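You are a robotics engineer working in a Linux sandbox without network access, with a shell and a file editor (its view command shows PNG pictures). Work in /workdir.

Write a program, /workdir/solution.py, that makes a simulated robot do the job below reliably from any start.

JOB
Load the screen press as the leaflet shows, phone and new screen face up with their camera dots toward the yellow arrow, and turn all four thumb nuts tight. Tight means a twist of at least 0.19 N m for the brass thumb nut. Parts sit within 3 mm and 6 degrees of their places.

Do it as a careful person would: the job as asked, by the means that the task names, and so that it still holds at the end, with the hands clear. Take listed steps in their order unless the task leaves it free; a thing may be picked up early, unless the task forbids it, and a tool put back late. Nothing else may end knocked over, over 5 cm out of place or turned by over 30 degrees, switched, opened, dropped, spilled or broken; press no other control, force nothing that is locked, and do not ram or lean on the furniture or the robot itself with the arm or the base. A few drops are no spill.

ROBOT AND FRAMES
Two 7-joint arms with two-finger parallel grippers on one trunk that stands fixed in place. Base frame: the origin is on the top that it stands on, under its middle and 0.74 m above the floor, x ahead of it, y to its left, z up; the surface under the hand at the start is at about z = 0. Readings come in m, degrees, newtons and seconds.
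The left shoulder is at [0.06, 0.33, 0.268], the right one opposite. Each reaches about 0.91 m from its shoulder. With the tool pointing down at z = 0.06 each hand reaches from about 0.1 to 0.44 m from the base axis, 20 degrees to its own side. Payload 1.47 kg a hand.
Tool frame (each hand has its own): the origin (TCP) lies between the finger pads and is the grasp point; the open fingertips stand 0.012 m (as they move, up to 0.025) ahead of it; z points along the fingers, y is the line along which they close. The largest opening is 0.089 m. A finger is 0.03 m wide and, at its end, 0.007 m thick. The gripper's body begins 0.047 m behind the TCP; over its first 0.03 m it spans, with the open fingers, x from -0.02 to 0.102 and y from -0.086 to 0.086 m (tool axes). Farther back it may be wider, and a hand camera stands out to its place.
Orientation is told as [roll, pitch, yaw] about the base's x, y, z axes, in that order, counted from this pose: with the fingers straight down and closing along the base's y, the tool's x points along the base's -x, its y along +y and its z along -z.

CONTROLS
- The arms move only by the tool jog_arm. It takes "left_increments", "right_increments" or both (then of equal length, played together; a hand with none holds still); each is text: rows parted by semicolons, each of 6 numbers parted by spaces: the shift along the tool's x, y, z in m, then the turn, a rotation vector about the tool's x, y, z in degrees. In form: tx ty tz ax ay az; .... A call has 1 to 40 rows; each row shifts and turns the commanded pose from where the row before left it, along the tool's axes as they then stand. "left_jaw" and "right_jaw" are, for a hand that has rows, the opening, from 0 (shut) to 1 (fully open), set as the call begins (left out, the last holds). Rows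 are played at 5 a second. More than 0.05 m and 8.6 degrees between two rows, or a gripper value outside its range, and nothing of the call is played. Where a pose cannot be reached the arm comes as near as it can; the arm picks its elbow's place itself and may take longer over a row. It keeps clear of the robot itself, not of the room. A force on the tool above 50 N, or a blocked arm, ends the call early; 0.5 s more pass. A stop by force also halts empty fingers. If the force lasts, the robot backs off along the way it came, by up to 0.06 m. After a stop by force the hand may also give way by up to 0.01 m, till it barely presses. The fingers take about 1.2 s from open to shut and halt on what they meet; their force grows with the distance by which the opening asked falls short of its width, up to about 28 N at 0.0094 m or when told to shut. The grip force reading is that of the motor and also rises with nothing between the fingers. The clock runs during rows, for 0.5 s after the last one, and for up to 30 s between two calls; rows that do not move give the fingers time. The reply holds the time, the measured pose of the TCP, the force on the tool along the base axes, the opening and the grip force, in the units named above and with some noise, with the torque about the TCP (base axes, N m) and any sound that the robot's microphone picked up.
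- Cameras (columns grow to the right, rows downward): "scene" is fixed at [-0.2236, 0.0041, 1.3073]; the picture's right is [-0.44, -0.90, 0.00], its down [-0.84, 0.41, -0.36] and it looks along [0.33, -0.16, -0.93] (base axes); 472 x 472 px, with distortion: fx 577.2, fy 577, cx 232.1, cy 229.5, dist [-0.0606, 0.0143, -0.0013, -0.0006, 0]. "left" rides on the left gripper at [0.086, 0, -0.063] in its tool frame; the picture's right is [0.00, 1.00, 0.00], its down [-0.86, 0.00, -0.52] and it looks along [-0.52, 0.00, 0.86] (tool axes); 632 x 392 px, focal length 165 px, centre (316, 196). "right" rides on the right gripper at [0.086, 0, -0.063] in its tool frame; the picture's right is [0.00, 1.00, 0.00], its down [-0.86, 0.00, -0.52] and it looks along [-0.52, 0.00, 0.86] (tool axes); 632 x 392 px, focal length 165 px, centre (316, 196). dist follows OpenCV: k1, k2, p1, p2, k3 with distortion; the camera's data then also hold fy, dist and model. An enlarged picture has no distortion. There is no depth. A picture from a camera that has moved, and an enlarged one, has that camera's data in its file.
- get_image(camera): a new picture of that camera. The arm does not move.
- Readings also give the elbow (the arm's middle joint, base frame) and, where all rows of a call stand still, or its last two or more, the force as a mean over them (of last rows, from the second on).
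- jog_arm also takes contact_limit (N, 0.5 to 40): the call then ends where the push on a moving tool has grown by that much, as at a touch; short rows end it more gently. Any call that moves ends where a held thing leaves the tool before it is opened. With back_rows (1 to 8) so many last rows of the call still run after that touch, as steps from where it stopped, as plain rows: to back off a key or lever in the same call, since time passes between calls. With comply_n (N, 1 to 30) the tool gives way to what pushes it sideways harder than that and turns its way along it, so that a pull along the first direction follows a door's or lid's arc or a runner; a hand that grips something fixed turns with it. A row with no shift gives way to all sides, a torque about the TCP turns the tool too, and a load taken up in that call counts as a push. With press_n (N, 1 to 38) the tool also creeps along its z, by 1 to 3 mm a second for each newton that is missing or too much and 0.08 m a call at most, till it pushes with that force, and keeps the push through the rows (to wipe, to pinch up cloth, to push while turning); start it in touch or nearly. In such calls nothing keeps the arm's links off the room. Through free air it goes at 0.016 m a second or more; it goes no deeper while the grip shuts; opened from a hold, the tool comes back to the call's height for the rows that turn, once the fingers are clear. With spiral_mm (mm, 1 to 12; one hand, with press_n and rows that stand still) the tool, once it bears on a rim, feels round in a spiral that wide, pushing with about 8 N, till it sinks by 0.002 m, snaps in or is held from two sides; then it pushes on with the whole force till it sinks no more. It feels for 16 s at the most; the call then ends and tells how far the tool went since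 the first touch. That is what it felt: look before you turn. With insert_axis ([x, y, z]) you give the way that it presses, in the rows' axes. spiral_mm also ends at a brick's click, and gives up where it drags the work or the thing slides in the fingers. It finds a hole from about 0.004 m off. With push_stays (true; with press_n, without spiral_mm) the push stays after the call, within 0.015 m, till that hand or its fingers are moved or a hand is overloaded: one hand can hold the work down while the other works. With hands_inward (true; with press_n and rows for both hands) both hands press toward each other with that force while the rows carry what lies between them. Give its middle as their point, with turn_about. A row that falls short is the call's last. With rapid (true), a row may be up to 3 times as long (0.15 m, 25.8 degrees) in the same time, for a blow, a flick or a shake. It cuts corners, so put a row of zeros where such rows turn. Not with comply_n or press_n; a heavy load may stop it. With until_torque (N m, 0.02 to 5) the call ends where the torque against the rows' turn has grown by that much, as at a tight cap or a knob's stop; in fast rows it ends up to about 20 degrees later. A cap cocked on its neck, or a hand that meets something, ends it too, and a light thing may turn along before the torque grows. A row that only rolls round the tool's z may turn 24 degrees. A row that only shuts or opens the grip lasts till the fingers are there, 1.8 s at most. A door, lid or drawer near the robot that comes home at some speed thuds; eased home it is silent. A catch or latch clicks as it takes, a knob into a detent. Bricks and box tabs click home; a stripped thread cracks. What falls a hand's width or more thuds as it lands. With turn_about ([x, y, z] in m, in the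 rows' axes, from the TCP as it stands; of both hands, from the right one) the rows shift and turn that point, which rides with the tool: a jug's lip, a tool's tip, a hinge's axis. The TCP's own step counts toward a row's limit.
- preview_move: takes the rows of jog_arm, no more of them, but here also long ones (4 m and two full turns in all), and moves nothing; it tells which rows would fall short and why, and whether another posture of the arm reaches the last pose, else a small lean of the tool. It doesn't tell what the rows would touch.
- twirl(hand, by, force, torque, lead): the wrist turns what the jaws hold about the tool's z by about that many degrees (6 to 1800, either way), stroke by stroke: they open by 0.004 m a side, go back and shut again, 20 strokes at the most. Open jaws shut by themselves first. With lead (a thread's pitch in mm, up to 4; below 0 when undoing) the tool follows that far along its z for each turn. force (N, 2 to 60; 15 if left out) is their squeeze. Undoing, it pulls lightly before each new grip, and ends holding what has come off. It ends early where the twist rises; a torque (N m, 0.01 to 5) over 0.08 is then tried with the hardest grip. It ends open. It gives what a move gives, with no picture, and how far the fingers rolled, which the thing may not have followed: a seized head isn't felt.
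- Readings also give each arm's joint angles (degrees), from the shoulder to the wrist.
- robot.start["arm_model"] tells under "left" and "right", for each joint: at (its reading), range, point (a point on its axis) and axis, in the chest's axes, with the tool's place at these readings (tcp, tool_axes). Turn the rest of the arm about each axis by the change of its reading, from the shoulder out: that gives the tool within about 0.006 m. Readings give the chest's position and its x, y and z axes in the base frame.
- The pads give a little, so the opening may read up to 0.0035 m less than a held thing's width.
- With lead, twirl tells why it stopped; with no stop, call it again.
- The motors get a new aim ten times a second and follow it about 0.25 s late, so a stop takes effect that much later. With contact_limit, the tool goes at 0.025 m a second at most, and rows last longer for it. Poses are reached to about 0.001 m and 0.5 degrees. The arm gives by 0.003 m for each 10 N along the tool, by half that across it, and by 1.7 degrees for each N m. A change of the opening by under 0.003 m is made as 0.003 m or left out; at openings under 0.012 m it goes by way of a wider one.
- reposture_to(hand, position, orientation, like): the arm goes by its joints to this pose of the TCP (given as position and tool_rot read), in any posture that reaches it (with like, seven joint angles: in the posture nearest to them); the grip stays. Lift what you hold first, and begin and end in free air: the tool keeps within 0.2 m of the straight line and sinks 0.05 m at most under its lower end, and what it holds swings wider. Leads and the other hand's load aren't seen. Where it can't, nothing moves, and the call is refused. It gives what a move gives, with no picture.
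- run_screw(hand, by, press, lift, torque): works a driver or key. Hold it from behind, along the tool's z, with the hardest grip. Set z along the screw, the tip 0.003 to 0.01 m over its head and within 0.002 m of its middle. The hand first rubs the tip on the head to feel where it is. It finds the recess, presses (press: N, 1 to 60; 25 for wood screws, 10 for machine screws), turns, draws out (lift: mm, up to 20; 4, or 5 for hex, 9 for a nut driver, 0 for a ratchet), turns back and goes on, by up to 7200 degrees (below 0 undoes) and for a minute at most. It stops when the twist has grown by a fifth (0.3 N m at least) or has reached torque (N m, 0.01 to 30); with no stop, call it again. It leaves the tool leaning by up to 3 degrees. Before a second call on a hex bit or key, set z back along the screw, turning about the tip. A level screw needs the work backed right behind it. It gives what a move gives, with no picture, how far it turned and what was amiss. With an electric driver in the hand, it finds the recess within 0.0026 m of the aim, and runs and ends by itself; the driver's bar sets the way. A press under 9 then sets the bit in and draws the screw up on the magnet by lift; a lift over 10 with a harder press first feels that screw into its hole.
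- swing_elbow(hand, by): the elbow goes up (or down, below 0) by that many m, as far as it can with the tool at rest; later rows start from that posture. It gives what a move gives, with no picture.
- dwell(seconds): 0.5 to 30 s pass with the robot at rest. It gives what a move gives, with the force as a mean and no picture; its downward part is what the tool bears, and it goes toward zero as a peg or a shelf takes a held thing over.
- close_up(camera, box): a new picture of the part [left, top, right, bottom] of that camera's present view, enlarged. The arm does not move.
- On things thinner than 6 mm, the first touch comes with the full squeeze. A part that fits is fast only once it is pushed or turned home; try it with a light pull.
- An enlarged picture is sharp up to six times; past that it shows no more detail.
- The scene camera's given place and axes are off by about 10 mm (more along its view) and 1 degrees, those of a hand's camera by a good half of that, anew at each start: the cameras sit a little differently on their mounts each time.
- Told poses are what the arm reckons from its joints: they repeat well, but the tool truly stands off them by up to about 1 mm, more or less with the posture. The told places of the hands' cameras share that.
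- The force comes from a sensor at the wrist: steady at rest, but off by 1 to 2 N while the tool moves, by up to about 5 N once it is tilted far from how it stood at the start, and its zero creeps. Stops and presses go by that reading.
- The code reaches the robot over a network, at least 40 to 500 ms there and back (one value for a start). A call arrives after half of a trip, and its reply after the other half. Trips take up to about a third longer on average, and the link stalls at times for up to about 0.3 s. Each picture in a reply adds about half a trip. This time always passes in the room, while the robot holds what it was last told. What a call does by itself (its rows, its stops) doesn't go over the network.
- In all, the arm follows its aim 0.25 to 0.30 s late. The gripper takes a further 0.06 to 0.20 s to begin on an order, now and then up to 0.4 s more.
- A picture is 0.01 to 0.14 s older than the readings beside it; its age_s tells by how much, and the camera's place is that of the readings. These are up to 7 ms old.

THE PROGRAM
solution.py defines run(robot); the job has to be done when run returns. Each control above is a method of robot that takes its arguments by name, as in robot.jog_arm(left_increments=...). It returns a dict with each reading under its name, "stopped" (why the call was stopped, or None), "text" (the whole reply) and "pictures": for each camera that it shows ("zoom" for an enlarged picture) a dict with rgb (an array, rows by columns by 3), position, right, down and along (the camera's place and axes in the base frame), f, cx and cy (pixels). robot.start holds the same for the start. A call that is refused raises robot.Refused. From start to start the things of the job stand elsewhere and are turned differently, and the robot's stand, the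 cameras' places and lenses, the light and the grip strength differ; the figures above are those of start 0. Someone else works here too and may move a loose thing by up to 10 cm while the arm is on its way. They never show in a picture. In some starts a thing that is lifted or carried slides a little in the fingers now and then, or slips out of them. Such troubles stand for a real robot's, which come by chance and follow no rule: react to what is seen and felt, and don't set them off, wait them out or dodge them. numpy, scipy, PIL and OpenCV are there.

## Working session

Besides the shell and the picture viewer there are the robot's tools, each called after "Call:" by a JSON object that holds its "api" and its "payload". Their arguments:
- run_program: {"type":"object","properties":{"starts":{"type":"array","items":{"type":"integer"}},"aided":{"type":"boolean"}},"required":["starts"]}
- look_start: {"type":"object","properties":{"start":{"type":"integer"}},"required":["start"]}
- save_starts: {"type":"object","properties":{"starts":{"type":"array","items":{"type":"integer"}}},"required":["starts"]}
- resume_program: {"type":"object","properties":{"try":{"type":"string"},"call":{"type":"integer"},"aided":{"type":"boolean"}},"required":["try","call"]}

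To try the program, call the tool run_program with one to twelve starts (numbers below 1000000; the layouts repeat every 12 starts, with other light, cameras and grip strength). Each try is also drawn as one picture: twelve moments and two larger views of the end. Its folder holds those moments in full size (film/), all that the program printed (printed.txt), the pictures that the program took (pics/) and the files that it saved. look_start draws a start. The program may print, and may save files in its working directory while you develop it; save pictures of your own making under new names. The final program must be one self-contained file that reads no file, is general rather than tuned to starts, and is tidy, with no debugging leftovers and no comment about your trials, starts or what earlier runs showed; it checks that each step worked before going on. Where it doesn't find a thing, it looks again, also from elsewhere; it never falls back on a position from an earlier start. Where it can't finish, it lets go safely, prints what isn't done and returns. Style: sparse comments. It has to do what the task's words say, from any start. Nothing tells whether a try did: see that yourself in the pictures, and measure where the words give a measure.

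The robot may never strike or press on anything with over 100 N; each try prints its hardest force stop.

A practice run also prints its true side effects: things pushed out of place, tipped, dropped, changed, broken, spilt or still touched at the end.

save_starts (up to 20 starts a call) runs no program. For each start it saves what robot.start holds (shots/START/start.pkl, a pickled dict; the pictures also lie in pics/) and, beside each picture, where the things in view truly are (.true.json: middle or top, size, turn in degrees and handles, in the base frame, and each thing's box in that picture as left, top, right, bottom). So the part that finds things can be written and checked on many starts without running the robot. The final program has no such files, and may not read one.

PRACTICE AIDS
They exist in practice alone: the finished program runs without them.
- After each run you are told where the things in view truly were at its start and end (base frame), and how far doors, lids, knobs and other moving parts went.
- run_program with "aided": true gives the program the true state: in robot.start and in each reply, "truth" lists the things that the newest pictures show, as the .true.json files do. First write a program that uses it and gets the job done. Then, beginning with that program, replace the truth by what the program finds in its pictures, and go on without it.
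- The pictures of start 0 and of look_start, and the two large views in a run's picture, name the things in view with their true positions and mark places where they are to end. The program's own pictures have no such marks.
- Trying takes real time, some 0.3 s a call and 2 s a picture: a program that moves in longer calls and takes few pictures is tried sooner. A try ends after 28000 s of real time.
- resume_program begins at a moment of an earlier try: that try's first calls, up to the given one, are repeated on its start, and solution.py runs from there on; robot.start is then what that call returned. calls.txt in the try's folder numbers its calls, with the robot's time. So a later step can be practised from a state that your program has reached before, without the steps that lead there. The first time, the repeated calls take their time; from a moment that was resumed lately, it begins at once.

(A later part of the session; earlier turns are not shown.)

View /workdir/v/a.png

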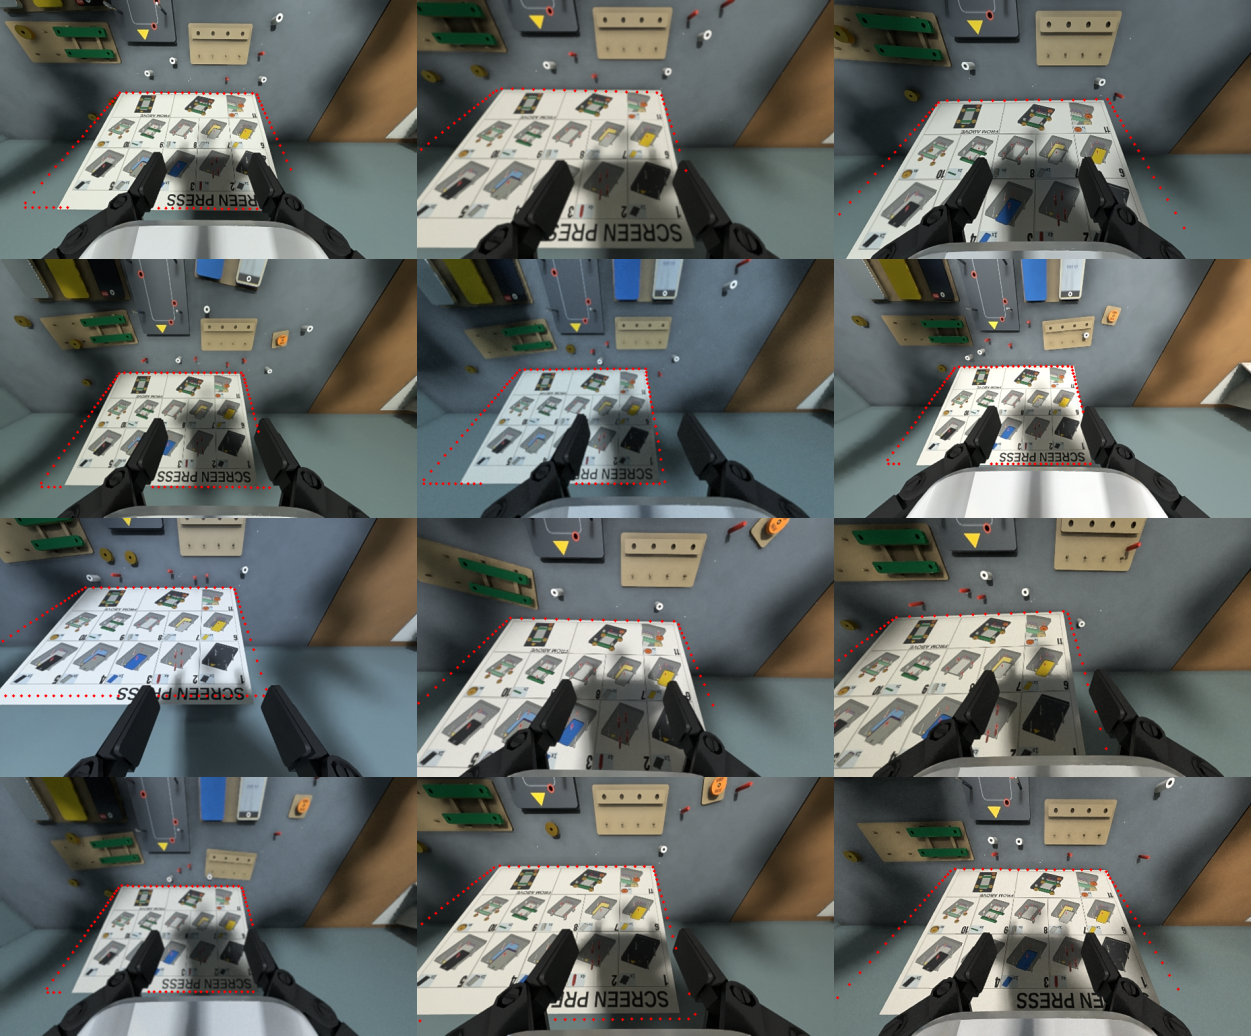

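```bash
cd /workdir; ls; ls src dev; wc -l src/* dev/*.py; cat src/a_motion.py
```

```text
dev
pics
runs
shots
solution.py
src
start0
v
dev:
cal.pkl
collect.py
data.py
ex_cam.py
ex_kin.py
ex_lib.py
fake.py
leaf.pkl
mont.py
off0left.npy
off0r.npy
off0right.npy
probe.py
t1.py
t10.py
t11.py
t12.py
t13.py
t14.py
t15.py
t16.py
t17.py
t18.py
t2.py
t3.py
t4.py
t5.py
t6.py
t7.py
t8.py
t9.py

src:
a_motion.py
b_camera.py
c_parts.py
d_find.py
dev.py
  365 src/a_motion.py
   94 src/b_camera.py
  208 src/c_parts.py
  136 src/d_find.py
   11 src/dev.py
   59 dev/collect.py
   56 dev/data.py
   27 dev/ex_cam.py
   56 dev/ex_kin.py
   52 dev/ex_lib.py
   16 dev/fake.py
   17 dev/mont.py
   14 dev/probe.py
   24 dev/t1.py
   22 dev/t10.py
   15 dev/t11.py
   21 dev/t12.py
    5 dev/t13.py
   18 dev/t14.py
    9 dev/t15.py
    9 dev/t16.py
    7 dev/t17.py
   13 dev/t18.py
   11 dev/t2.py
   15 dev/t3.py
   34 dev/t4.py
   26 dev/t5.py
   27 dev/t6.py
   12 dev/t7.py
   19 dev/t8.py
    6 dev/t9.py
 1404 total
"""Load the screen press as its leaflet shows and tighten the four thumb nuts."""
import functools
import heapq
import itertools
import math

import cv2
import numpy as np
from scipy.ndimage import gaussian_filter1d, map_coordinates
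from scipy.optimize import least_squares
from scipy.spatial.transform import Rotation

UP = np.array([0., 0., 1.])
OPEN = .0889
HOVER = .125
CLUTTER = .066


class Trouble(Exception):
    """A step did not work, but may be tried again."""


def unit(v):
    return v / np.linalg.norm(v, axis=-1, keepdims=True)


def wrap(a):
    return (a + 180) % 360 - 180


def turn(axis, degrees):
    return Rotation.from_rotvec(np.radians(degrees) * np.asarray(axis, float)).as_matrix()


def heading(v):
    return math.degrees(math.atan2(v[1], v[0]))


def level(degrees):
    return np.array([math.cos(math.radians(degrees)), math.sin(math.radians(degrees)), 0.])


def tool_axes(side, lean=0.):
    """Fingers down and the camera toward the heading `side`; `lean` tips the body that way too."""
    return turn(UP, side) @ turn([0, 1, 0], lean) @ np.diag([1., -1., -1.])


def tip_depth(opening):
    """How far the fingertips stand ahead of the TCP."""
    return math.sqrt(.055 ** 2 - (.0355 - (OPEN - opening) / 2) ** 2) - .0300


# ---------------------------------------------------------------- kinematics

SHOULDER = {'left': np.array([.06, .33, .268]), 'right': np.array([.06, -.33, .268])}
SENSE = {'left': -1, 'right': 1}
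UPPER, FORE = np.array([.0525, 0, .293]), np.array([-.0775, 0, .3425])
WRIST_OFFSET, HAND_LENGTH = .076, .2468
LOW = np.array([-175, -116, -175, -3, -175, -95, -175.])
HIGH = np.array([175, 118, 175, 181, 175, 178, 175.])
PLAIN_WRISTS = (0, 25, -25)
FOLDED_WRISTS = (-150, -165, -143, -135, -120, 150, 165, 135)
WRISTS = PLAIN_WRISTS + FOLDED_WRISTS


def forward(name, q):
    """TCP, tool axes and balls (x, y, z, radius) round the links, for rows of joint angles."""
    q = np.radians(np.atleast_2d(q))
    R, frames = np.eye(3), []
    for j in range(7):
        R = R @ Rotation.from_rotvec(q[:, j, None] * ([0, 1, 0] if j % 2 else SENSE[name] * UP)).as_matrix()
        frames.append(R)
    shoulder = SHOULDER[name]
    elbow = shoulder + frames[2] @ UPPER
    wrist = elbow + frames[3] @ FORE
    neck = wrist - WRIST_OFFSET * frames[5][:, :, 0]
    links = ((shoulder, 0, [(0, s * .045, 0, .06) for s in (-1, 1)]),
             (shoulder, 2, [(0, 0, z, .058) for z in (.1, .2)]),
             (elbow, 3, [(0, s * .045, 0, .058) for s in (-1, 1)] + [(-.0775, 0, z, .052) for z in (.06, .15, .24)]),
             (wrist, 4, [(0, s * .045, 0, .05) for s in (-1, 1)]),
             (neck, 6, [(0, 0, z, .045) for z in (0, .05, .1)]))
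    balls = [np.c_[base + frames[j] @ b[:3], np.full(len(q), b[3])] for base, j, some in links for b in some]
    return neck + HAND_LENGTH * R[:, :, 2], R * [-1, -1, 1], np.stack(balls, 1)


def inverse(name, p, R, swivel):
    """Joint angles for a pose. The wrist stands `swivel` degrees round the tool from the shoulder's side."""
    sense, z = SENSE[name], R[:, 2]
    neck = p - HAND_LENGTH * z
    back = (SHOULDER[name] - neck) * [1, 1, 0]
    aside = turn(-z, swivel * sense) @ unit(back - z * (back @ z))
    wrist, axis6 = neck + WRIST_OFFSET * aside, np.cross(z, aside)
    span = np.linalg.norm(wrist - SHOULDER[name])
    upper, fore = np.linalg.norm(UPPER), np.linalg.norm(FORE)
    if not abs(upper - fore) < span < upper + fore:
        return []
    line = (wrist - SHOULDER[name]) / span
    bend = math.acos((span ** 2 + fore ** 2 - upper ** 2) / (2 * span * fore)) + math.atan2(-FORE[0], FORE[2])
    flat = line - axis6 * (line @ axis6)
    c = math.cos(bend) / np.linalg.norm(flat)
    if abs(c) > 1:
        return []
    across = math.sqrt(1 - c * c) * np.cross(axis6, unit(flat))
    axis5 = c * unit(flat) - across * np.sign(across[2])
    axis4 = unit(np.cross(line, axis5))
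    elbow = wrist - FORE[2] * axis5 - FORE[0] * np.cross(axis4, axis5)
    axis3 = turn(axis4, -math.degrees(math.atan2(UPPER[0], UPPER[2]))) @ unit(elbow - SHOULDER[name])

    def angle(a, b, axis):
        return math.degrees(math.atan2(np.cross(a, b) @ axis, a @ b))

    rest = [angle(axis3, axis5, axis4) % 360, sense * angle(axis4, axis6, axis5), angle(axis5, z, axis6),
            sense * angle(axis6, -R[:, 1], z)]
    axis2 = unit(np.cross(UP, axis3))
    found = [np.r_[sense * angle(np.array([0, 1., 0]), a, UP), angle(UP, axis3, a), sense * angle(a, axis4, axis3), rest]
             for a in (-axis2, axis2)]
    return [q for q in found if (q > LOW + 5).all() and (q < HIGH - [5, 5, 5, 3, 5, 5, 8]).all()]


def finger_points(opening):
    tip, y = tip_depth(opening), opening / 2
    side = [(x, y + t, tip - up) for x in np.linspace(-.015, .015, 7)
            for t, up in ((.001, 0), (.007, 0), (.007, .007), (.0125, .013), (.0125, .025), (.0125, .036), (.019, .046))]
    return np.array([(a, s * b, c) for a, b, c in side for s in (-1, 1)])


def body_points(opening):
    points = [(x * half, y, z) for half, z in ((.02, -.042), (.026, -.07), (.034, -.1))
              for x in (-1, 1) for y in np.linspace(-.052, .052, 5)]
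    points += [(0, s * (.054 + .37 * opening), -.035 - .35 * opening) for s in (-1, 1)]
    points += [(x, y, z) for x, z in ((.075, -.055), (.102, -.047), (.106, -.075), (.09, -.12), (.06, -.13))
               for y in (-.018, .018)]
    points += [(-.055, y, z) for y in (-.015, .015) for z in (-.08, -.12)]
    return np.array(points)


def box_distance(P, middle, half):
    d = np.abs(P - middle) - half
    return np.linalg.norm(np.maximum(d, 0), axis=-1) + np.minimum(d.max(-1), 0)


def post_distance(P, xy, radius, top):
    d = np.stack([np.linalg.norm(P[..., :2] - xy[:2], axis=-1) - radius, P[..., 2] - top], -1)
    return np.linalg.norm(np.maximum(d, 0), axis=-1) + np.minimum(d.max(-1), 0)


class Room:
    """What stands fixed round the arms."""
    LEAFLET_WIDTH, LEAFLET_HEIGHT, LEAFLET_SLOPE = .437, .28, 69.

    def __init__(self):
        self.leaflet = None

    def leaflet_distance(self, P):
        foot, facing, half = (np.array([.43, -.15, 0]), 0., .33) if self.leaflet is None else self.leaflet
        d = (P - foot) @ turn(UP, facing)
        slope = level(self.LEAFLET_SLOPE)
        d = np.stack([d[..., 2] * slope[0] - d[..., 0] * slope[1], np.abs(d[..., 1]) - half,
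                      d[..., 2] - self.LEAFLET_HEIGHT], -1)
        return np.linalg.norm(np.maximum(d, 0), axis=-1) + np.minimum(d.max(-1), 0)

    def distance(self, P):
        """Distance from the walls, the furniture behind, the leaflet and the trunk."""
        x, y, z = np.moveaxis(P, -1, 0)
        mast = np.hypot(x + .015 + .25 * np.maximum(z - .125, 0), y) - .024
        return np.min([.625 - x, y + .82, .56 - y, np.maximum(x + .15, z - .36), self.leaflet_distance(P), mast,
                       post_distance(P, np.zeros(2), .052, .05), post_distance(P, np.zeros(2), .042, .09),
                       box_distance(P, [-.019, 0, .106], [.091, .027, .022])], 0)

    def shows(self, camera, P):
        """Whether points lie on the bench with nothing fixed in front of them."""
        ray = P[..., None, :] + np.linspace(0, .8, 12)[:, None] * (camera - P[..., None, :])
        gap = np.min([self.distance(ray)] + [self.column_distance(ray, name) for name in SHOULDER], 0).min(-1)
        return (gap > 0) & (P[..., 0] > -.13) & (P[..., 1] < .325)

    @staticmethod
    def column_distance(P, name):
        base = SHOULDER[name]
        return np.min([post_distance(P, base, .065, .014), post_distance(P, base, .048, .33),
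                       box_distance(P, base * [1, 1, 0] + [-.06, 0, .02], [.045, .03, .03])], 0)


class Arm:
    def __init__(self, robot, name, room):
        self.robot, self.name, self.room = robot, name, room
        self.other = None
        self.load = np.empty((0, 3))
        self.read(robot.start)
        self.jaw = self.opening

    def read(self, reply):
        name = self.name
        self.reply = reply
        self.p = np.array(reply[name + '_position'], float)
        self.R = Rotation.from_euler('xyz', reply[name + '_tool_rot'], degrees=True).as_matrix() * [-1, 1, -1]
        self.q = np.array(reply[name + '_joint angles'], float)
        self.opening = reply[name + '_opening']
        self.force = np.array(reply.get(name + '_mean force', reply[name + '_force']), float)
        self.torque = np.array(reply[name + '_wrist_torque'], float)
        return reply

    def hand_clearance(self, P):
        """Distance of points of this hand from the room and from the robot's other parts."""
        balls = forward(self.other.name, self.other.q)[2][0]
        hand = self.other.p + np.array([[0, 0, 0], [0, 0, -.06], [.07, 0, -.08]]) @ self.other.R.T
        balls = np.r_[balls, np.c_[hand, [.06, .09, .05]]]
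        other = (np.linalg.norm(P[..., None, :] - balls[:, :3], axis=-1) - balls[:, 3]).min(-1) - .045
        return np.min([self.room.distance(P), other] + [self.room.column_distance(P, n) for n in SHOULDER], 0)

    def clearance(self, q, opening, floor=-1., load=None):
        """Least distance from anything, for each row of joint angles."""
        p, R, balls = forward(self.name, q)
        points = np.r_[body_points(opening), finger_points(opening)[::5], self.load if load is None else load]
        P = p[:, None] + points @ R.transpose(0, 2, 1)
        links = balls[:, 2:]
        fixed = np.minimum(self.hand_clearance(links[:, 2:, :3]) - links[:, 2:, 3] - .004, links[:, 2:, 2] - .12).min(1)
        end = np.concatenate([np.dstack([P, np.zeros(P.shape[:2])]), balls[:, 9:]], 1)
        own = np.linalg.norm(end[:, :, None, :3] - balls[:, None, :4, :3], axis=-1) - end[..., 3:] - balls[:, None, :4, 3]
        fore = np.linalg.norm(P[:, :, None] - balls[:, None, 6:9, :3], axis=-1) - balls[:, None, 6:9, 3]
        return np.min([self.hand_clearance(P).min(1), fixed, own.min((1, 2)) + .01, fore.min((1, 2)) + .01,
                       P[..., 2].min(1) - floor], 0)

    def postures(self, p, R, wrists=WRISTS, opening=None):
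        """The postures for a pose that stand clear."""
        found = [q for swivel in wrists for q in inverse(self.name, np.asarray(p, float), R, swivel)]
        gaps = self.clearance(np.array(found), opening or self.opening) if found else []
        return [q for q, gap in zip(found, gaps) if gap > .006]

    def way_is_free(self, a, b):
        steps = np.linspace(0, 1, int(np.abs(b - a).max() / 4) + 3)
        gap = self.clearance(a + steps[:, None] * (b - a), self.opening, CLUTTER)
        return (gap >= np.minimum(.012, min(gap[0], gap[-1]) - .001)).all()

    def stations(self, count):
        """Postures in free air by which a way may go."""
        found, rng = [], np.random.default_rng(count)
        while len(found) < count:
            bearing, swivel = rng.uniform(-70, 45) * SENSE[self.name], rng.choice(WRISTS)
            p = SHOULDER[self.name] * [1, 1, 0] + rng.uniform(.2, .36) * level(bearing) + rng.uniform(.15, .3) * UP
            found += inverse(self.name, p, tool_axes(bearing + swivel * SENSE[self.name]), swivel)
        return found

    def swivel(self, q):
        balls = forward(self.name, q)[2][0, :, :3]
        wrist, neck = balls[9:11].mean(0), balls[11]
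        return wrap(heading(wrist - neck) - heading(SHOULDER[self.name] - neck)) * SENSE[self.name]

    def raised(self, q):
        """Like postures, with the hand higher or farther out in the open."""
        (p,), (R,), _ = forward(self.name, q)
        inward = SHOULDER[self.name] * [1, .8, 0] + [.24, 0, .2] - p
        return [k for shift in (.05 * UP, .11 * UP, .07 * unit(inward) + .02 * UP, .6 * inward)
                for k in inverse(self.name, p + shift, R, self.swivel(q)) if np.abs(k - q).max() < 90]

    def way(self, goals, barred, stations=12):
        """The shortest free way to one of these postures, as a list of postures."""
        start, first = self.q, goals[0]
        middle = self.stations(stations) + [start, first]
        nodes = [start] + goals + self.raised(start) + [k for q in goals[:4] for k in self.raised(q)]
        nodes += [np.r_[q[:6], like[6]] for q in middle for like in (start, first)] + [(a + b) / 2 for a, b in barred]
        nodes = np.array(nodes)
        steps = np.abs(nodes[:, None] - nodes).max(-1) + 25
        to_go = np.where(np.isin(range(len(nodes)), range(1, len(goals) + 1)), 0, steps[:, 1:len(goals) + 1].min(1))
        usable = self.clearance(nodes, self.opening, CLUTTER) > .008
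        usable[:len(goals) + 1] = True
        queue, reached = [(0, 0, [0])], set()
        while queue:
            _, length, path = heapq.heappop(queue)
            here = path[-1]
            if here in reached:
                continue
            if here:
                edge = nodes[path[-2:]]
                if any(np.abs(edge - bar).max() < 3 for bar in barred) or not self.way_is_free(*edge):
                    continue
                if here <= len(goals):
                    return nodes[path[1:]]
            reached.add(here)
            for k in np.flatnonzero(usable):
                heapq.heappush(queue, (length + steps[here, k] + to_go[k], length + steps[here, k], path + [k]))
        if stations < 100:
            return self.way(goals, barred, stations * 3)
        raise Trouble('the %s arm finds no way' % self.name)

    def swing(self, q):
        """Go straight by the joints to a posture; tells whether the robot would."""
        (p,), (R,), _ = forward(self.name, q)
        angles = Rotation.from_matrix(R * [-1, 1, -1]).as_euler('xyz', degrees=True)
        try:
            reply = self.read(self.robot.reposture_to(hand=self.name, position=p.tolist(), orientation=angles.tolist(),
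                                                      like=q.tolist()))
        except self.robot.Refused:
            log('refused', self.name, self.q.round(), q.round(), p.round(3))  #DEV
            return False
        if np.abs(q - self.q).max() > 25: log('other posture', self.name, q.round(), self.q)  #DEV
        if reply['stopped']:
            raise Trouble(reply['stopped'])
        return True

    def travel(self, goals):
        """Go through free air to one of these postures."""
        goals, barred = list(goals), []
        while goals and len(barred) < 8:
            goals.sort(key=lambda q: np.abs(q - self.q).max())
            if np.abs(goals[0] - self.q).max() < .2:
                return
            refused = next((q for q in self.way(goals, barred) if not self.swing(q)), None)
            if refused is None:
                return
            barred.append(np.array([self.q, refused]))
            if np.abs(refused - self.q).max() < 50 or sum((bar[1] == refused).all() for bar in barred) > 1:
                goals = [q for q in goals if np.abs(q - refused).max() > 10]
        raise Trouble('the %s arm is refused its way' % self.name)

    def fly(self, p, R, wrists=WRISTS):
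        """Go to a pose in free air."""
        found = self.postures(p, R, wrists)
        if not found:
            raise Trouble('out of reach for the %s arm' % self.name)
        self.travel(found)

    def jog(self, rows, **options):
        text = '; '.join(' '.join('%.6f' % v for v in row) for row in rows)
        return self.read(self.robot.jog_arm(**{self.name + '_increments': text}, **options))

    def follow(self, places, axes, rest=1, **options):
        """Jog through a row of poses."""
        poses = list(zip(places, axes)) + [(places[-1], axes[-1])] * rest
        for first in range(0, len(poses), 40):
            some = poses[first:first + 40]
            reply = self.jog([np.r_[(b - a) @ A, Rotation.from_matrix(A.T @ B).as_rotvec(degrees=True)]
                              for (a, A), (b, B) in zip([(self.p, self.R)] + some, some)], **options)
            if reply['stopped']:
                break
        return reply

    def move(self, p, R=None, step=.03, **options):
        """Go in a straight line; returns why the move was stopped, if it was."""
        spin = np.zeros(3) if R is None else Rotation.from_matrix(self.R.T @ R).as_rotvec(degrees=True)
        n = int(max(np.linalg.norm(p - self.p) / step, np.linalg.norm(spin) / 7)) + 1
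        shares = np.arange(1, n + 1) / n
        return self.follow([self.p + t * (p - self.p) for t in shares], [self.R @ turn(spin, t) for t in shares],
                           **options)['stopped']

    def go(self, p, R=None, **options):
        stopped = self.move(p, R, **options)
        if stopped or np.linalg.norm(self.p - p) > .005:
            raise Trouble(stopped or 'the %s arm fell short' % self.name)

    def settle(self, p, R, within=.0002):
        for _ in range(4):
            askew = np.degrees(Rotation.from_matrix(self.R.T @ R).magnitude())
            if np.linalg.norm(self.p - p) < within and askew < .25:
                break
            self.go(p, R, rest=2)

    def grip(self, opening):
        self.jaw = float(np.clip(opening, 0, OPEN))
        rows = 3 + int(abs(self.opening - self.jaw) / .014)
        self.jog([np.zeros(6)] * rows, **{self.name + '_jaw': self.jaw / OPEN})

    def park(self):
        p = np.array([.32, .37, .17] if self.name == 'left' else [.27, -.55, .16])
        if np.linalg.norm(self.p - p) > .02:
            self.travel([q for side in range(0, 360, 45) for q in self.postures(p, tool_axes(side), (0, -150, 150))])
```

```bash
cd /workdir; cat src/b_camera.py src/c_parts.py
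```

```text
# ---------------------------------------------------------------- cameras

def picture_axes(picture):
    return Rotation.from_matrix(np.array([picture['right'], picture['down'], picture['along']], float).T).as_matrix()


class Eye:
    """A hand's camera, with the correction (shift and turn) of its told place and of its colours."""

    def __init__(self, arm):
        picture = arm.robot.start['pictures'][arm.name]
        self.arm = arm
        self.size = np.array(picture['rgb'].shape[1::-1])
        self.f, self.centre = picture['f'], np.array([picture['cx'], picture['cy']])
        self.place = (picture['position'] - arm.p) @ arm.R
        self.axes = arm.R.T @ picture_axes(picture)
        self.offset = np.zeros(6)
        self.gains = np.ones(3, np.float32)

    def look(self, at=None, zoom=1.6):
        """An enlarged picture round a point, or of what lies under the camera."""
        arm, half = self.arm, self.size / zoom / 2
        middle = self.centre * [1, 0]
        if at is not None:
            d = ((at - arm.p) @ arm.R - self.place) @ self.axes - self.offset[:3]
            middle = self.centre + self.f * d[:2] / max(d[2], .01)
        middle = np.clip(middle, half, self.size - half)
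        reply = arm.robot.close_up(camera=arm.name, box=np.r_[middle - half, middle + half].round(2).tolist())
        self.truth = reply.get('truth')  #DEV
        return View(reply['pictures']['zoom'], self)


def balance(eye, views):
    """Set the camera's colours so that the bench is grey."""
    rgb = np.concatenate([view.rgb[::4, ::4].reshape(-1, 3) for view in views]) + 1.
    rgb = rgb[(rgb.min(1) > 35) & (rgb.max(1) < 230)]
    eye.gains = np.median(rgb.mean(1, keepdims=True) / rgb, 0).astype(np.float32)
    for view in views:
        view.__dict__.pop('tones', None)


class View:
    """A picture and the camera that took it."""

    def __init__(self, picture, eye):
        self.eye = eye
        self.rgb = picture['rgb']
        self.f, self.centre = picture['f'], np.array([picture['cx'], picture['cy']]) - .5
        self.told = np.array(picture['position'], float), picture_axes(picture)
        self.tool = eye.arm.p, eye.arm.R, eye.arm.opening
        self.correct()
        keep(self)  #DEV

    def correct(self):
        (p, R), offset = self.told, self.eye.offset
        self.p, self.R = p + R @ offset[:3], R @ Rotation.from_rotvec(offset[3:]).as_matrix()
        return self

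    def tones(self):
        """Lightness, red against green and yellow against blue, as logarithms, which shadows change little."""
        logs = np.log(cv2.GaussianBlur(self.rgb * self.eye.gains, (0, 0), .7) + 8)
        return logs @ np.array([[1 / 3, 1, .5], [1 / 3, -1, .5], [1 / 3, 0, -1]], np.float32)

    def pixel(self, P):
        d = (P - self.p) @ self.R
        return self.centre + self.f * d[..., :2] / np.maximum(d[..., 2:], 1e-3)

    def point(self, uv, z):
        """Where the ray through a pixel meets the height z."""
        ray = np.concatenate([uv - self.centre, np.full_like(uv[..., :1], self.f)], -1) @ self.R.T
        return self.p + ray * (z - self.p[2]) / np.minimum(ray[..., 2:], -1e-3)

    def grain(self, P):
        """The size of a pixel at a point."""
        return (P - self.p) @ self.R[:, 2] / self.f

    def sees(self, P):
        """Whether points are in the picture and not behind the gripper."""
        uv = self.pixel(P)
        seen = ((uv > 2) & (uv < np.array(self.rgb.shape[1::-1]) - 3)).all(-1)
        p, R, opening = self.tool
        camera, d = (self.p - p) @ R, (P - self.p) @ R
        for x in (.016, 0, -.016):
            share = (x - camera[0]) / np.minimum(d[..., 0], -1e-6)
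            y, z = np.abs(camera[1] + share * d[..., 1]) - opening / 2, camera[2] + share * d[..., 2] - tip_depth(opening)
            seen &= ~((share < 1) & (z < .001) & ((y > .0005) & (y < .009 - .5 * z) | (z < -.055)))
        return seen

    def sample(self, uv):
        grid = uv.reshape(len(uv), -1, 2).astype(np.float32)
        return cv2.remap(self.tones, grid, None, cv2.INTER_LINEAR, borderMode=cv2.BORDER_REPLICATE).reshape(*uv.shape[:-1], 3)


# ---------------------------------------------------------------- shapes and their outlines

def circle(radius, z=0., count=24):
    return np.array([radius * level(360 * k / count) + z * UP for k in range(count)])


def solid(*profile):
    return np.concatenate([circle(radius, z) for radius, z in profile])


def slab(length, width, corner, *heights):
    rim = [corner * level(a) + np.sign(level(quarter + 45)) * [length / 2 - corner, width / 2 - corner, 0]
           for quarter in range(0, 360, 90) for a in range(quarter, quarter + 91, 30)]
    return np.concatenate([rim + z * UP for z in heights])


class Kind:
    """A sort of part. Its hull is round its middle, with z up; `hue` is its angle in the plane of the tones."""

    def __init__(self, name, count, hull, hue=None, rest=0., marks=()):
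        self.name, self.count, self.hull, self.hue, self.rest, self.marks = name, count, hull, hue, rest, marks
        self.length, self.width, self.height = np.ptp(hull, axis=0)
        self.round = self.length < 1.1 * self.width
        self.tint = None if hue is None else np.r_[0, level(hue)[:2]]


def sheet(name, height, hue=None, marks=()):
    return Kind(name, 1, slab(.124, .058, .008, -height / 2, height / 2), hue, .013, marks)


RED, ORANGE, YELLOW = 35, 60, 84
PEG = Kind('red peg', 4, solid((.003, -.0155), (.004, -.0145), (.004, .0105), (.0022, .0155)), RED)
SLEEVE = Kind('white sleeve', 4, solid((.007, -.0125), (.007, .0125)))
NUT = Kind('thumb nut', 4, solid((.0132, -.0065), (.0132, .0065)), 77)
TOKEN = Kind('job token', 1, solid((.013, -.0025), (.013, .0025)), ORANGE, .013)
BAR = Kind('cross bar', 2, slab(.118, .018, .003, -.004, .004), -178, .013)
MAT = sheet('bed mat', .003, -127)
PHONE = sheet('phone', .008, marks=((-.049, 0, ORANGE), (.0515, 0, None)))
SCREEN = sheet('new screen', .002, marks=((.054, -.019, RED), (.0515, 0, None)))
PAD = sheet('cushion pad', .004, YELLOW)
PLATE = sheet('pressure plate', .008)
RING = Kind('ring', 4, circle(.0062), RED)
KINDS = MAT, PHONE, SCREEN, PAD, PLATE, BAR, PEG, SLEEVE, NUT, TOKEN


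class Part:
    def __init__(self, kind, p, R=np.eye(3)):
        self.kind, self.p, self.R = kind, np.array(p, float), R
        self.match = 0.

    def at(self, P):
        return self.p + np.asarray(P) @ self.R.T

    @property
    def upright(self):
        return self.R[2, 2] > .9

    def edges(self):
        """Convex sets of points whose outline shows, each with the tones that fall across it (None for any)."""
        kind = self.kind
        if kind is SLEEVE and abs(self.R[2, 2]) > .5:
            return [(kind.hull, None), (circle(.007, .0125), None), (circle(.0035, .0125), None)]
        if kind in (PHONE, PLATE):
            return [(kind.hull[kind.hull[:, 2] > 0], None)]
        return [(kind.hull, kind.tint)]


def outline(view, P, count):
    """Points spread along the outline of a convex body, and its outward directions in the picture."""
    order = cv2.convexHull(view.pixel(P).astype(np.float32), returnPoints=False)[:, 0]
    P = P[np.r_[order, order[0]]]
    sides = np.diff(view.pixel(P), axis=0) + 1e-9
    run = np.r_[0, np.cumsum(np.linalg.norm(sides, axis=1))]
    at = (np.arange(count) + .5) / count * run[-1]
    points = np.stack([np.interp(at, run, column) for column in P.T], 1)
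    outward = unit(sides[np.searchsorted(run, at) - 1][:, ::-1] * [1, -1])
    seen = view.sees(points)
    return points[seen], outward[seen]


def seek_edges(view, points, swell, outward, tint, reach):
    """How far along each direction the clearest edge lies, in pixels, and the height of its step."""
    grain = np.median(view.grain(points))
    blur, reach = max(1., .0002 / grain), max(2., reach / grain)
    t = np.arange(-int(2 * reach + 6 * blur), int(2 * reach + 6 * blur) + 1) / 2
    tones = view.sample(view.pixel(points)[:, None] + (t[:, None] + swell) * outward[:, None])
    steps = -gaussian_filter1d(tones, 2 * blur, axis=1, order=1) * 7 * blur
    steps = np.linalg.norm(steps, axis=2) if tint is None else steps @ tint
    peaks = np.zeros_like(steps)
    peaks[:, 1:-1] = (steps[:, 1:-1] > steps[:, :-2]) & (steps[:, 1:-1] >= steps[:, 2:])
    merit = peaks * np.clip(steps, 0, .8) * np.clip(1.3 - (t / reach) ** 2, 0, None)
    k, row = merit[:, 1:-1].argmax(1) + 1, np.arange(len(points))
    a, b, c = steps[row, k - 1], steps[row, k], steps[row, k + 1]
    return t[k] + np.clip((a - c) / np.minimum(a - 2 * b + c, -1e-9), -1, 1) / 4, b * (merit[row, k] > 0)


STANDING = (.01, .01, .003, 0, 0, .2)


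def fit(part, views, reach=.004, freedom=STANDING, axes=np.eye(3)):
    """The part moved onto its edges. `freedom` tells how far it may shift along and turn about `axes`."""
    loops = list(itertools.product(views, part.edges()))
    scales = np.r_[freedom, np.full(len(loops), .25)]
    x, fitted = np.zeros(len(scales)), Part(part.kind, part.p, part.R)
    for share in (1, .7, .4, .25, .25):
        rows = []
        for k, (view, (points, tint)) in enumerate(loops):
            points, outward = outline(view, fitted.at(points), 48)
            if len(points) < 6:
                continue
            swell = x[6 + k] * scales[6 + k]
            miss, step = seek_edges(view, points, swell, outward, tint, reach * share)
            ways = [np.broadcast_to(a, points.shape) for a in axes.T] + [np.cross(a, points - fitted.p) for a in axes.T]
            slopes = ((view.pixel(points + 1e-5 * np.array(ways)) - view.pixel(points)) * outward).sum(2).T * 1e5
            slack = np.maximum(.8, .0003 / view.grain(points))
            rows.append(np.c_[miss / slack, step, np.c_[slopes, np.eye(len(loops))[[k] * len(points)]] / slack[:, None]])
        if not rows:
            return fitted
        rows = np.concatenate(rows)
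        miss, step, J, change = rows[:, 0], rows[:, 1], rows[:, 2:] * scales, np.zeros(len(x))
        for width in (8, 4, 2, 1.5, 1.5):
            weight = np.clip(step / .3, 0, 1) / (1 + ((miss - J @ change) / width) ** 2) ** 2
            change = np.linalg.solve(J.T * weight @ J + np.eye(len(x)), J.T * weight @ miss - x)
        x += change
        fitted.p = part.p + axes @ (x * scales)[:3]
        fitted.R = Rotation.from_rotvec(axes @ (x * scales)[3:6]).as_matrix() @ part.R
    support = np.clip(step / .2 - .25, 0, 1) * np.exp(-((miss - J @ change) / 1.5) ** 2)
    fitted.match = support.sum() / max(len(support), .75 * 48 * len(loops))
    return fitted


def has_hue(tones, hue, least=.55):
    along, across = np.moveaxis(tones[..., 1:] @ turn(UP, hue)[:2, :2], -1, 0)
    return (along > least) & (np.abs(across) < .16 * along + .02)


def blobs(view, hue, z, least=.55):
    """Middle, length, width and heading of the patches of a hue, taken to lie at the height z."""
    mask = has_hue(view.tones, hue, least).astype(np.uint8)
    for contour in cv2.findContours(mask, cv2.RETR_EXTERNAL, cv2.CHAIN_APPROX_NONE)[0]:
        if len(contour) > 7:
            P = view.point(contour[:, 0].astype(float), z)
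            middle, sides, angle = cv2.minAreaRect(P[:, :2].astype(np.float32) * 1000)
            yield np.r_[np.array(middle) / 1000, z], max(sides) / 1000, min(sides) / 1000, angle + 90 * (sides[1] > sides[0])


# ---------------------------------------------------------------- the press

BED = .016
HOLES = np.array([[.0665, .018, 0], [-.0665, -.018, 0], [.026, .0335, 0], [-.026, -.0335, 0]])
STUDS = np.array([[.045, .049, 0], [.045, -.049, 0], [-.045, .049, 0], [-.045, -.049, 0]])
STUD_TOP = .0625
PIN = np.array([-.08, .042, 0])
ARROW = np.array([.079, -.01, 0])
PRESS = Kind('press', 1, slab(.19, .13, .008, -BED, 0))


def find_press(view):
    """The press, told by its four red rings and its yellow arrow, with the rings found; or None."""
    rings = np.array([p for p, length, _, _ in blobs(view, RED, BED, .22) if .008 < length < .022])
    best = None
    for a, b in itertools.permutations(rings, 2):
        scale = np.linalg.norm(a - b) / np.linalg.norm(HOLES[0] - HOLES[1])
        if abs(scale - 1) < .25:
            press = Part(PRESS, (a + b) / 2, turn(UP, heading(a - b) - heading(HOLES[0])))
            misses = np.linalg.norm(press.at(scale * HOLES)[:, None] - rings, axis=2)
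            arrow = has_hue(view.sample(view.pixel(press.at(scale * ARROW + circle(.003, count=8)))), YELLOW - 3, .3)
            press.match = np.exp(-(misses.min(1) / .005) ** 2).mean()
            if arrow.mean() > .5 and press.match > (.7 if best is None else best[0].match):
                best = press, rings[misses.argmin(1)]
    return best


def find_ring(view, p):
    return fit(Part(RING, p), [view], .0012, (.003, .003, 0, 0, 0, 0))


def calibrate(eye, views):
    """Correct the camera from views of the press; returns the press as this arm's joints tell its place."""
    found = [(view, *press) for view, press in zip(views, map(find_press, views)) if press]
    if len(found) < 3:
        raise Trouble('the %s camera does not make out the press' % eye.arm.name)
    sightings = [(view, hole, view.pixel(ring)) for view, _, rings in found for hole, ring in zip(HOLES, rings)]
    guess = found[0][1]

    def placed(x):
        eye.offset = x[:6]
        for view in views:
            view.correct()
        return Part(PRESS, guess.p + [x[6], x[7], 0], Rotation.from_rotvec(x[8:]).as_matrix() @ guess.R)

    def misses(x):
        press = placed(x)
        return np.concatenate([(view.pixel(press.at(hole)) - uv) / .4 for view, hole, uv in sightings]
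                              + [x[:3] / .015, x[3:6] / .02, x[8:10] / .003])

    x = least_squares(misses, np.r_[eye.offset, np.zeros(5)], x_scale=.001, loss='soft_l1').x
    rings = [(view, hole, find_ring(view, placed(x).at(hole))) for view in views for hole in HOLES]
    sightings = [(view, hole, view.pixel(ring.p)) for view, hole, ring in rings if ring.match > .6]
    if len(sightings) < 12:
        raise Trouble('the views of the press disagree')
    x = least_squares(misses, x, x_scale=.001, loss='soft_l1').x
    press = placed(x)
    log('calibrated', eye.arm.name, len(sightings), (x[:3] * 1e3).round(1), np.degrees(x[3:6]).round(2), press.p, round(heading(press.R[:, 0]), 2), np.degrees(x[8:10]).round(2), 'rms', (misses(x)[:-8].std() * .4).round(2))  #DEV
    calibrate.res = [(hole, view.point(uv, press.at(hole)[2]) - press.at(hole)) for view, hole, uv in sightings]  #DEV
    return Part(PRESS, press.p, turn(UP, heading(press.R[:, 0])))
```

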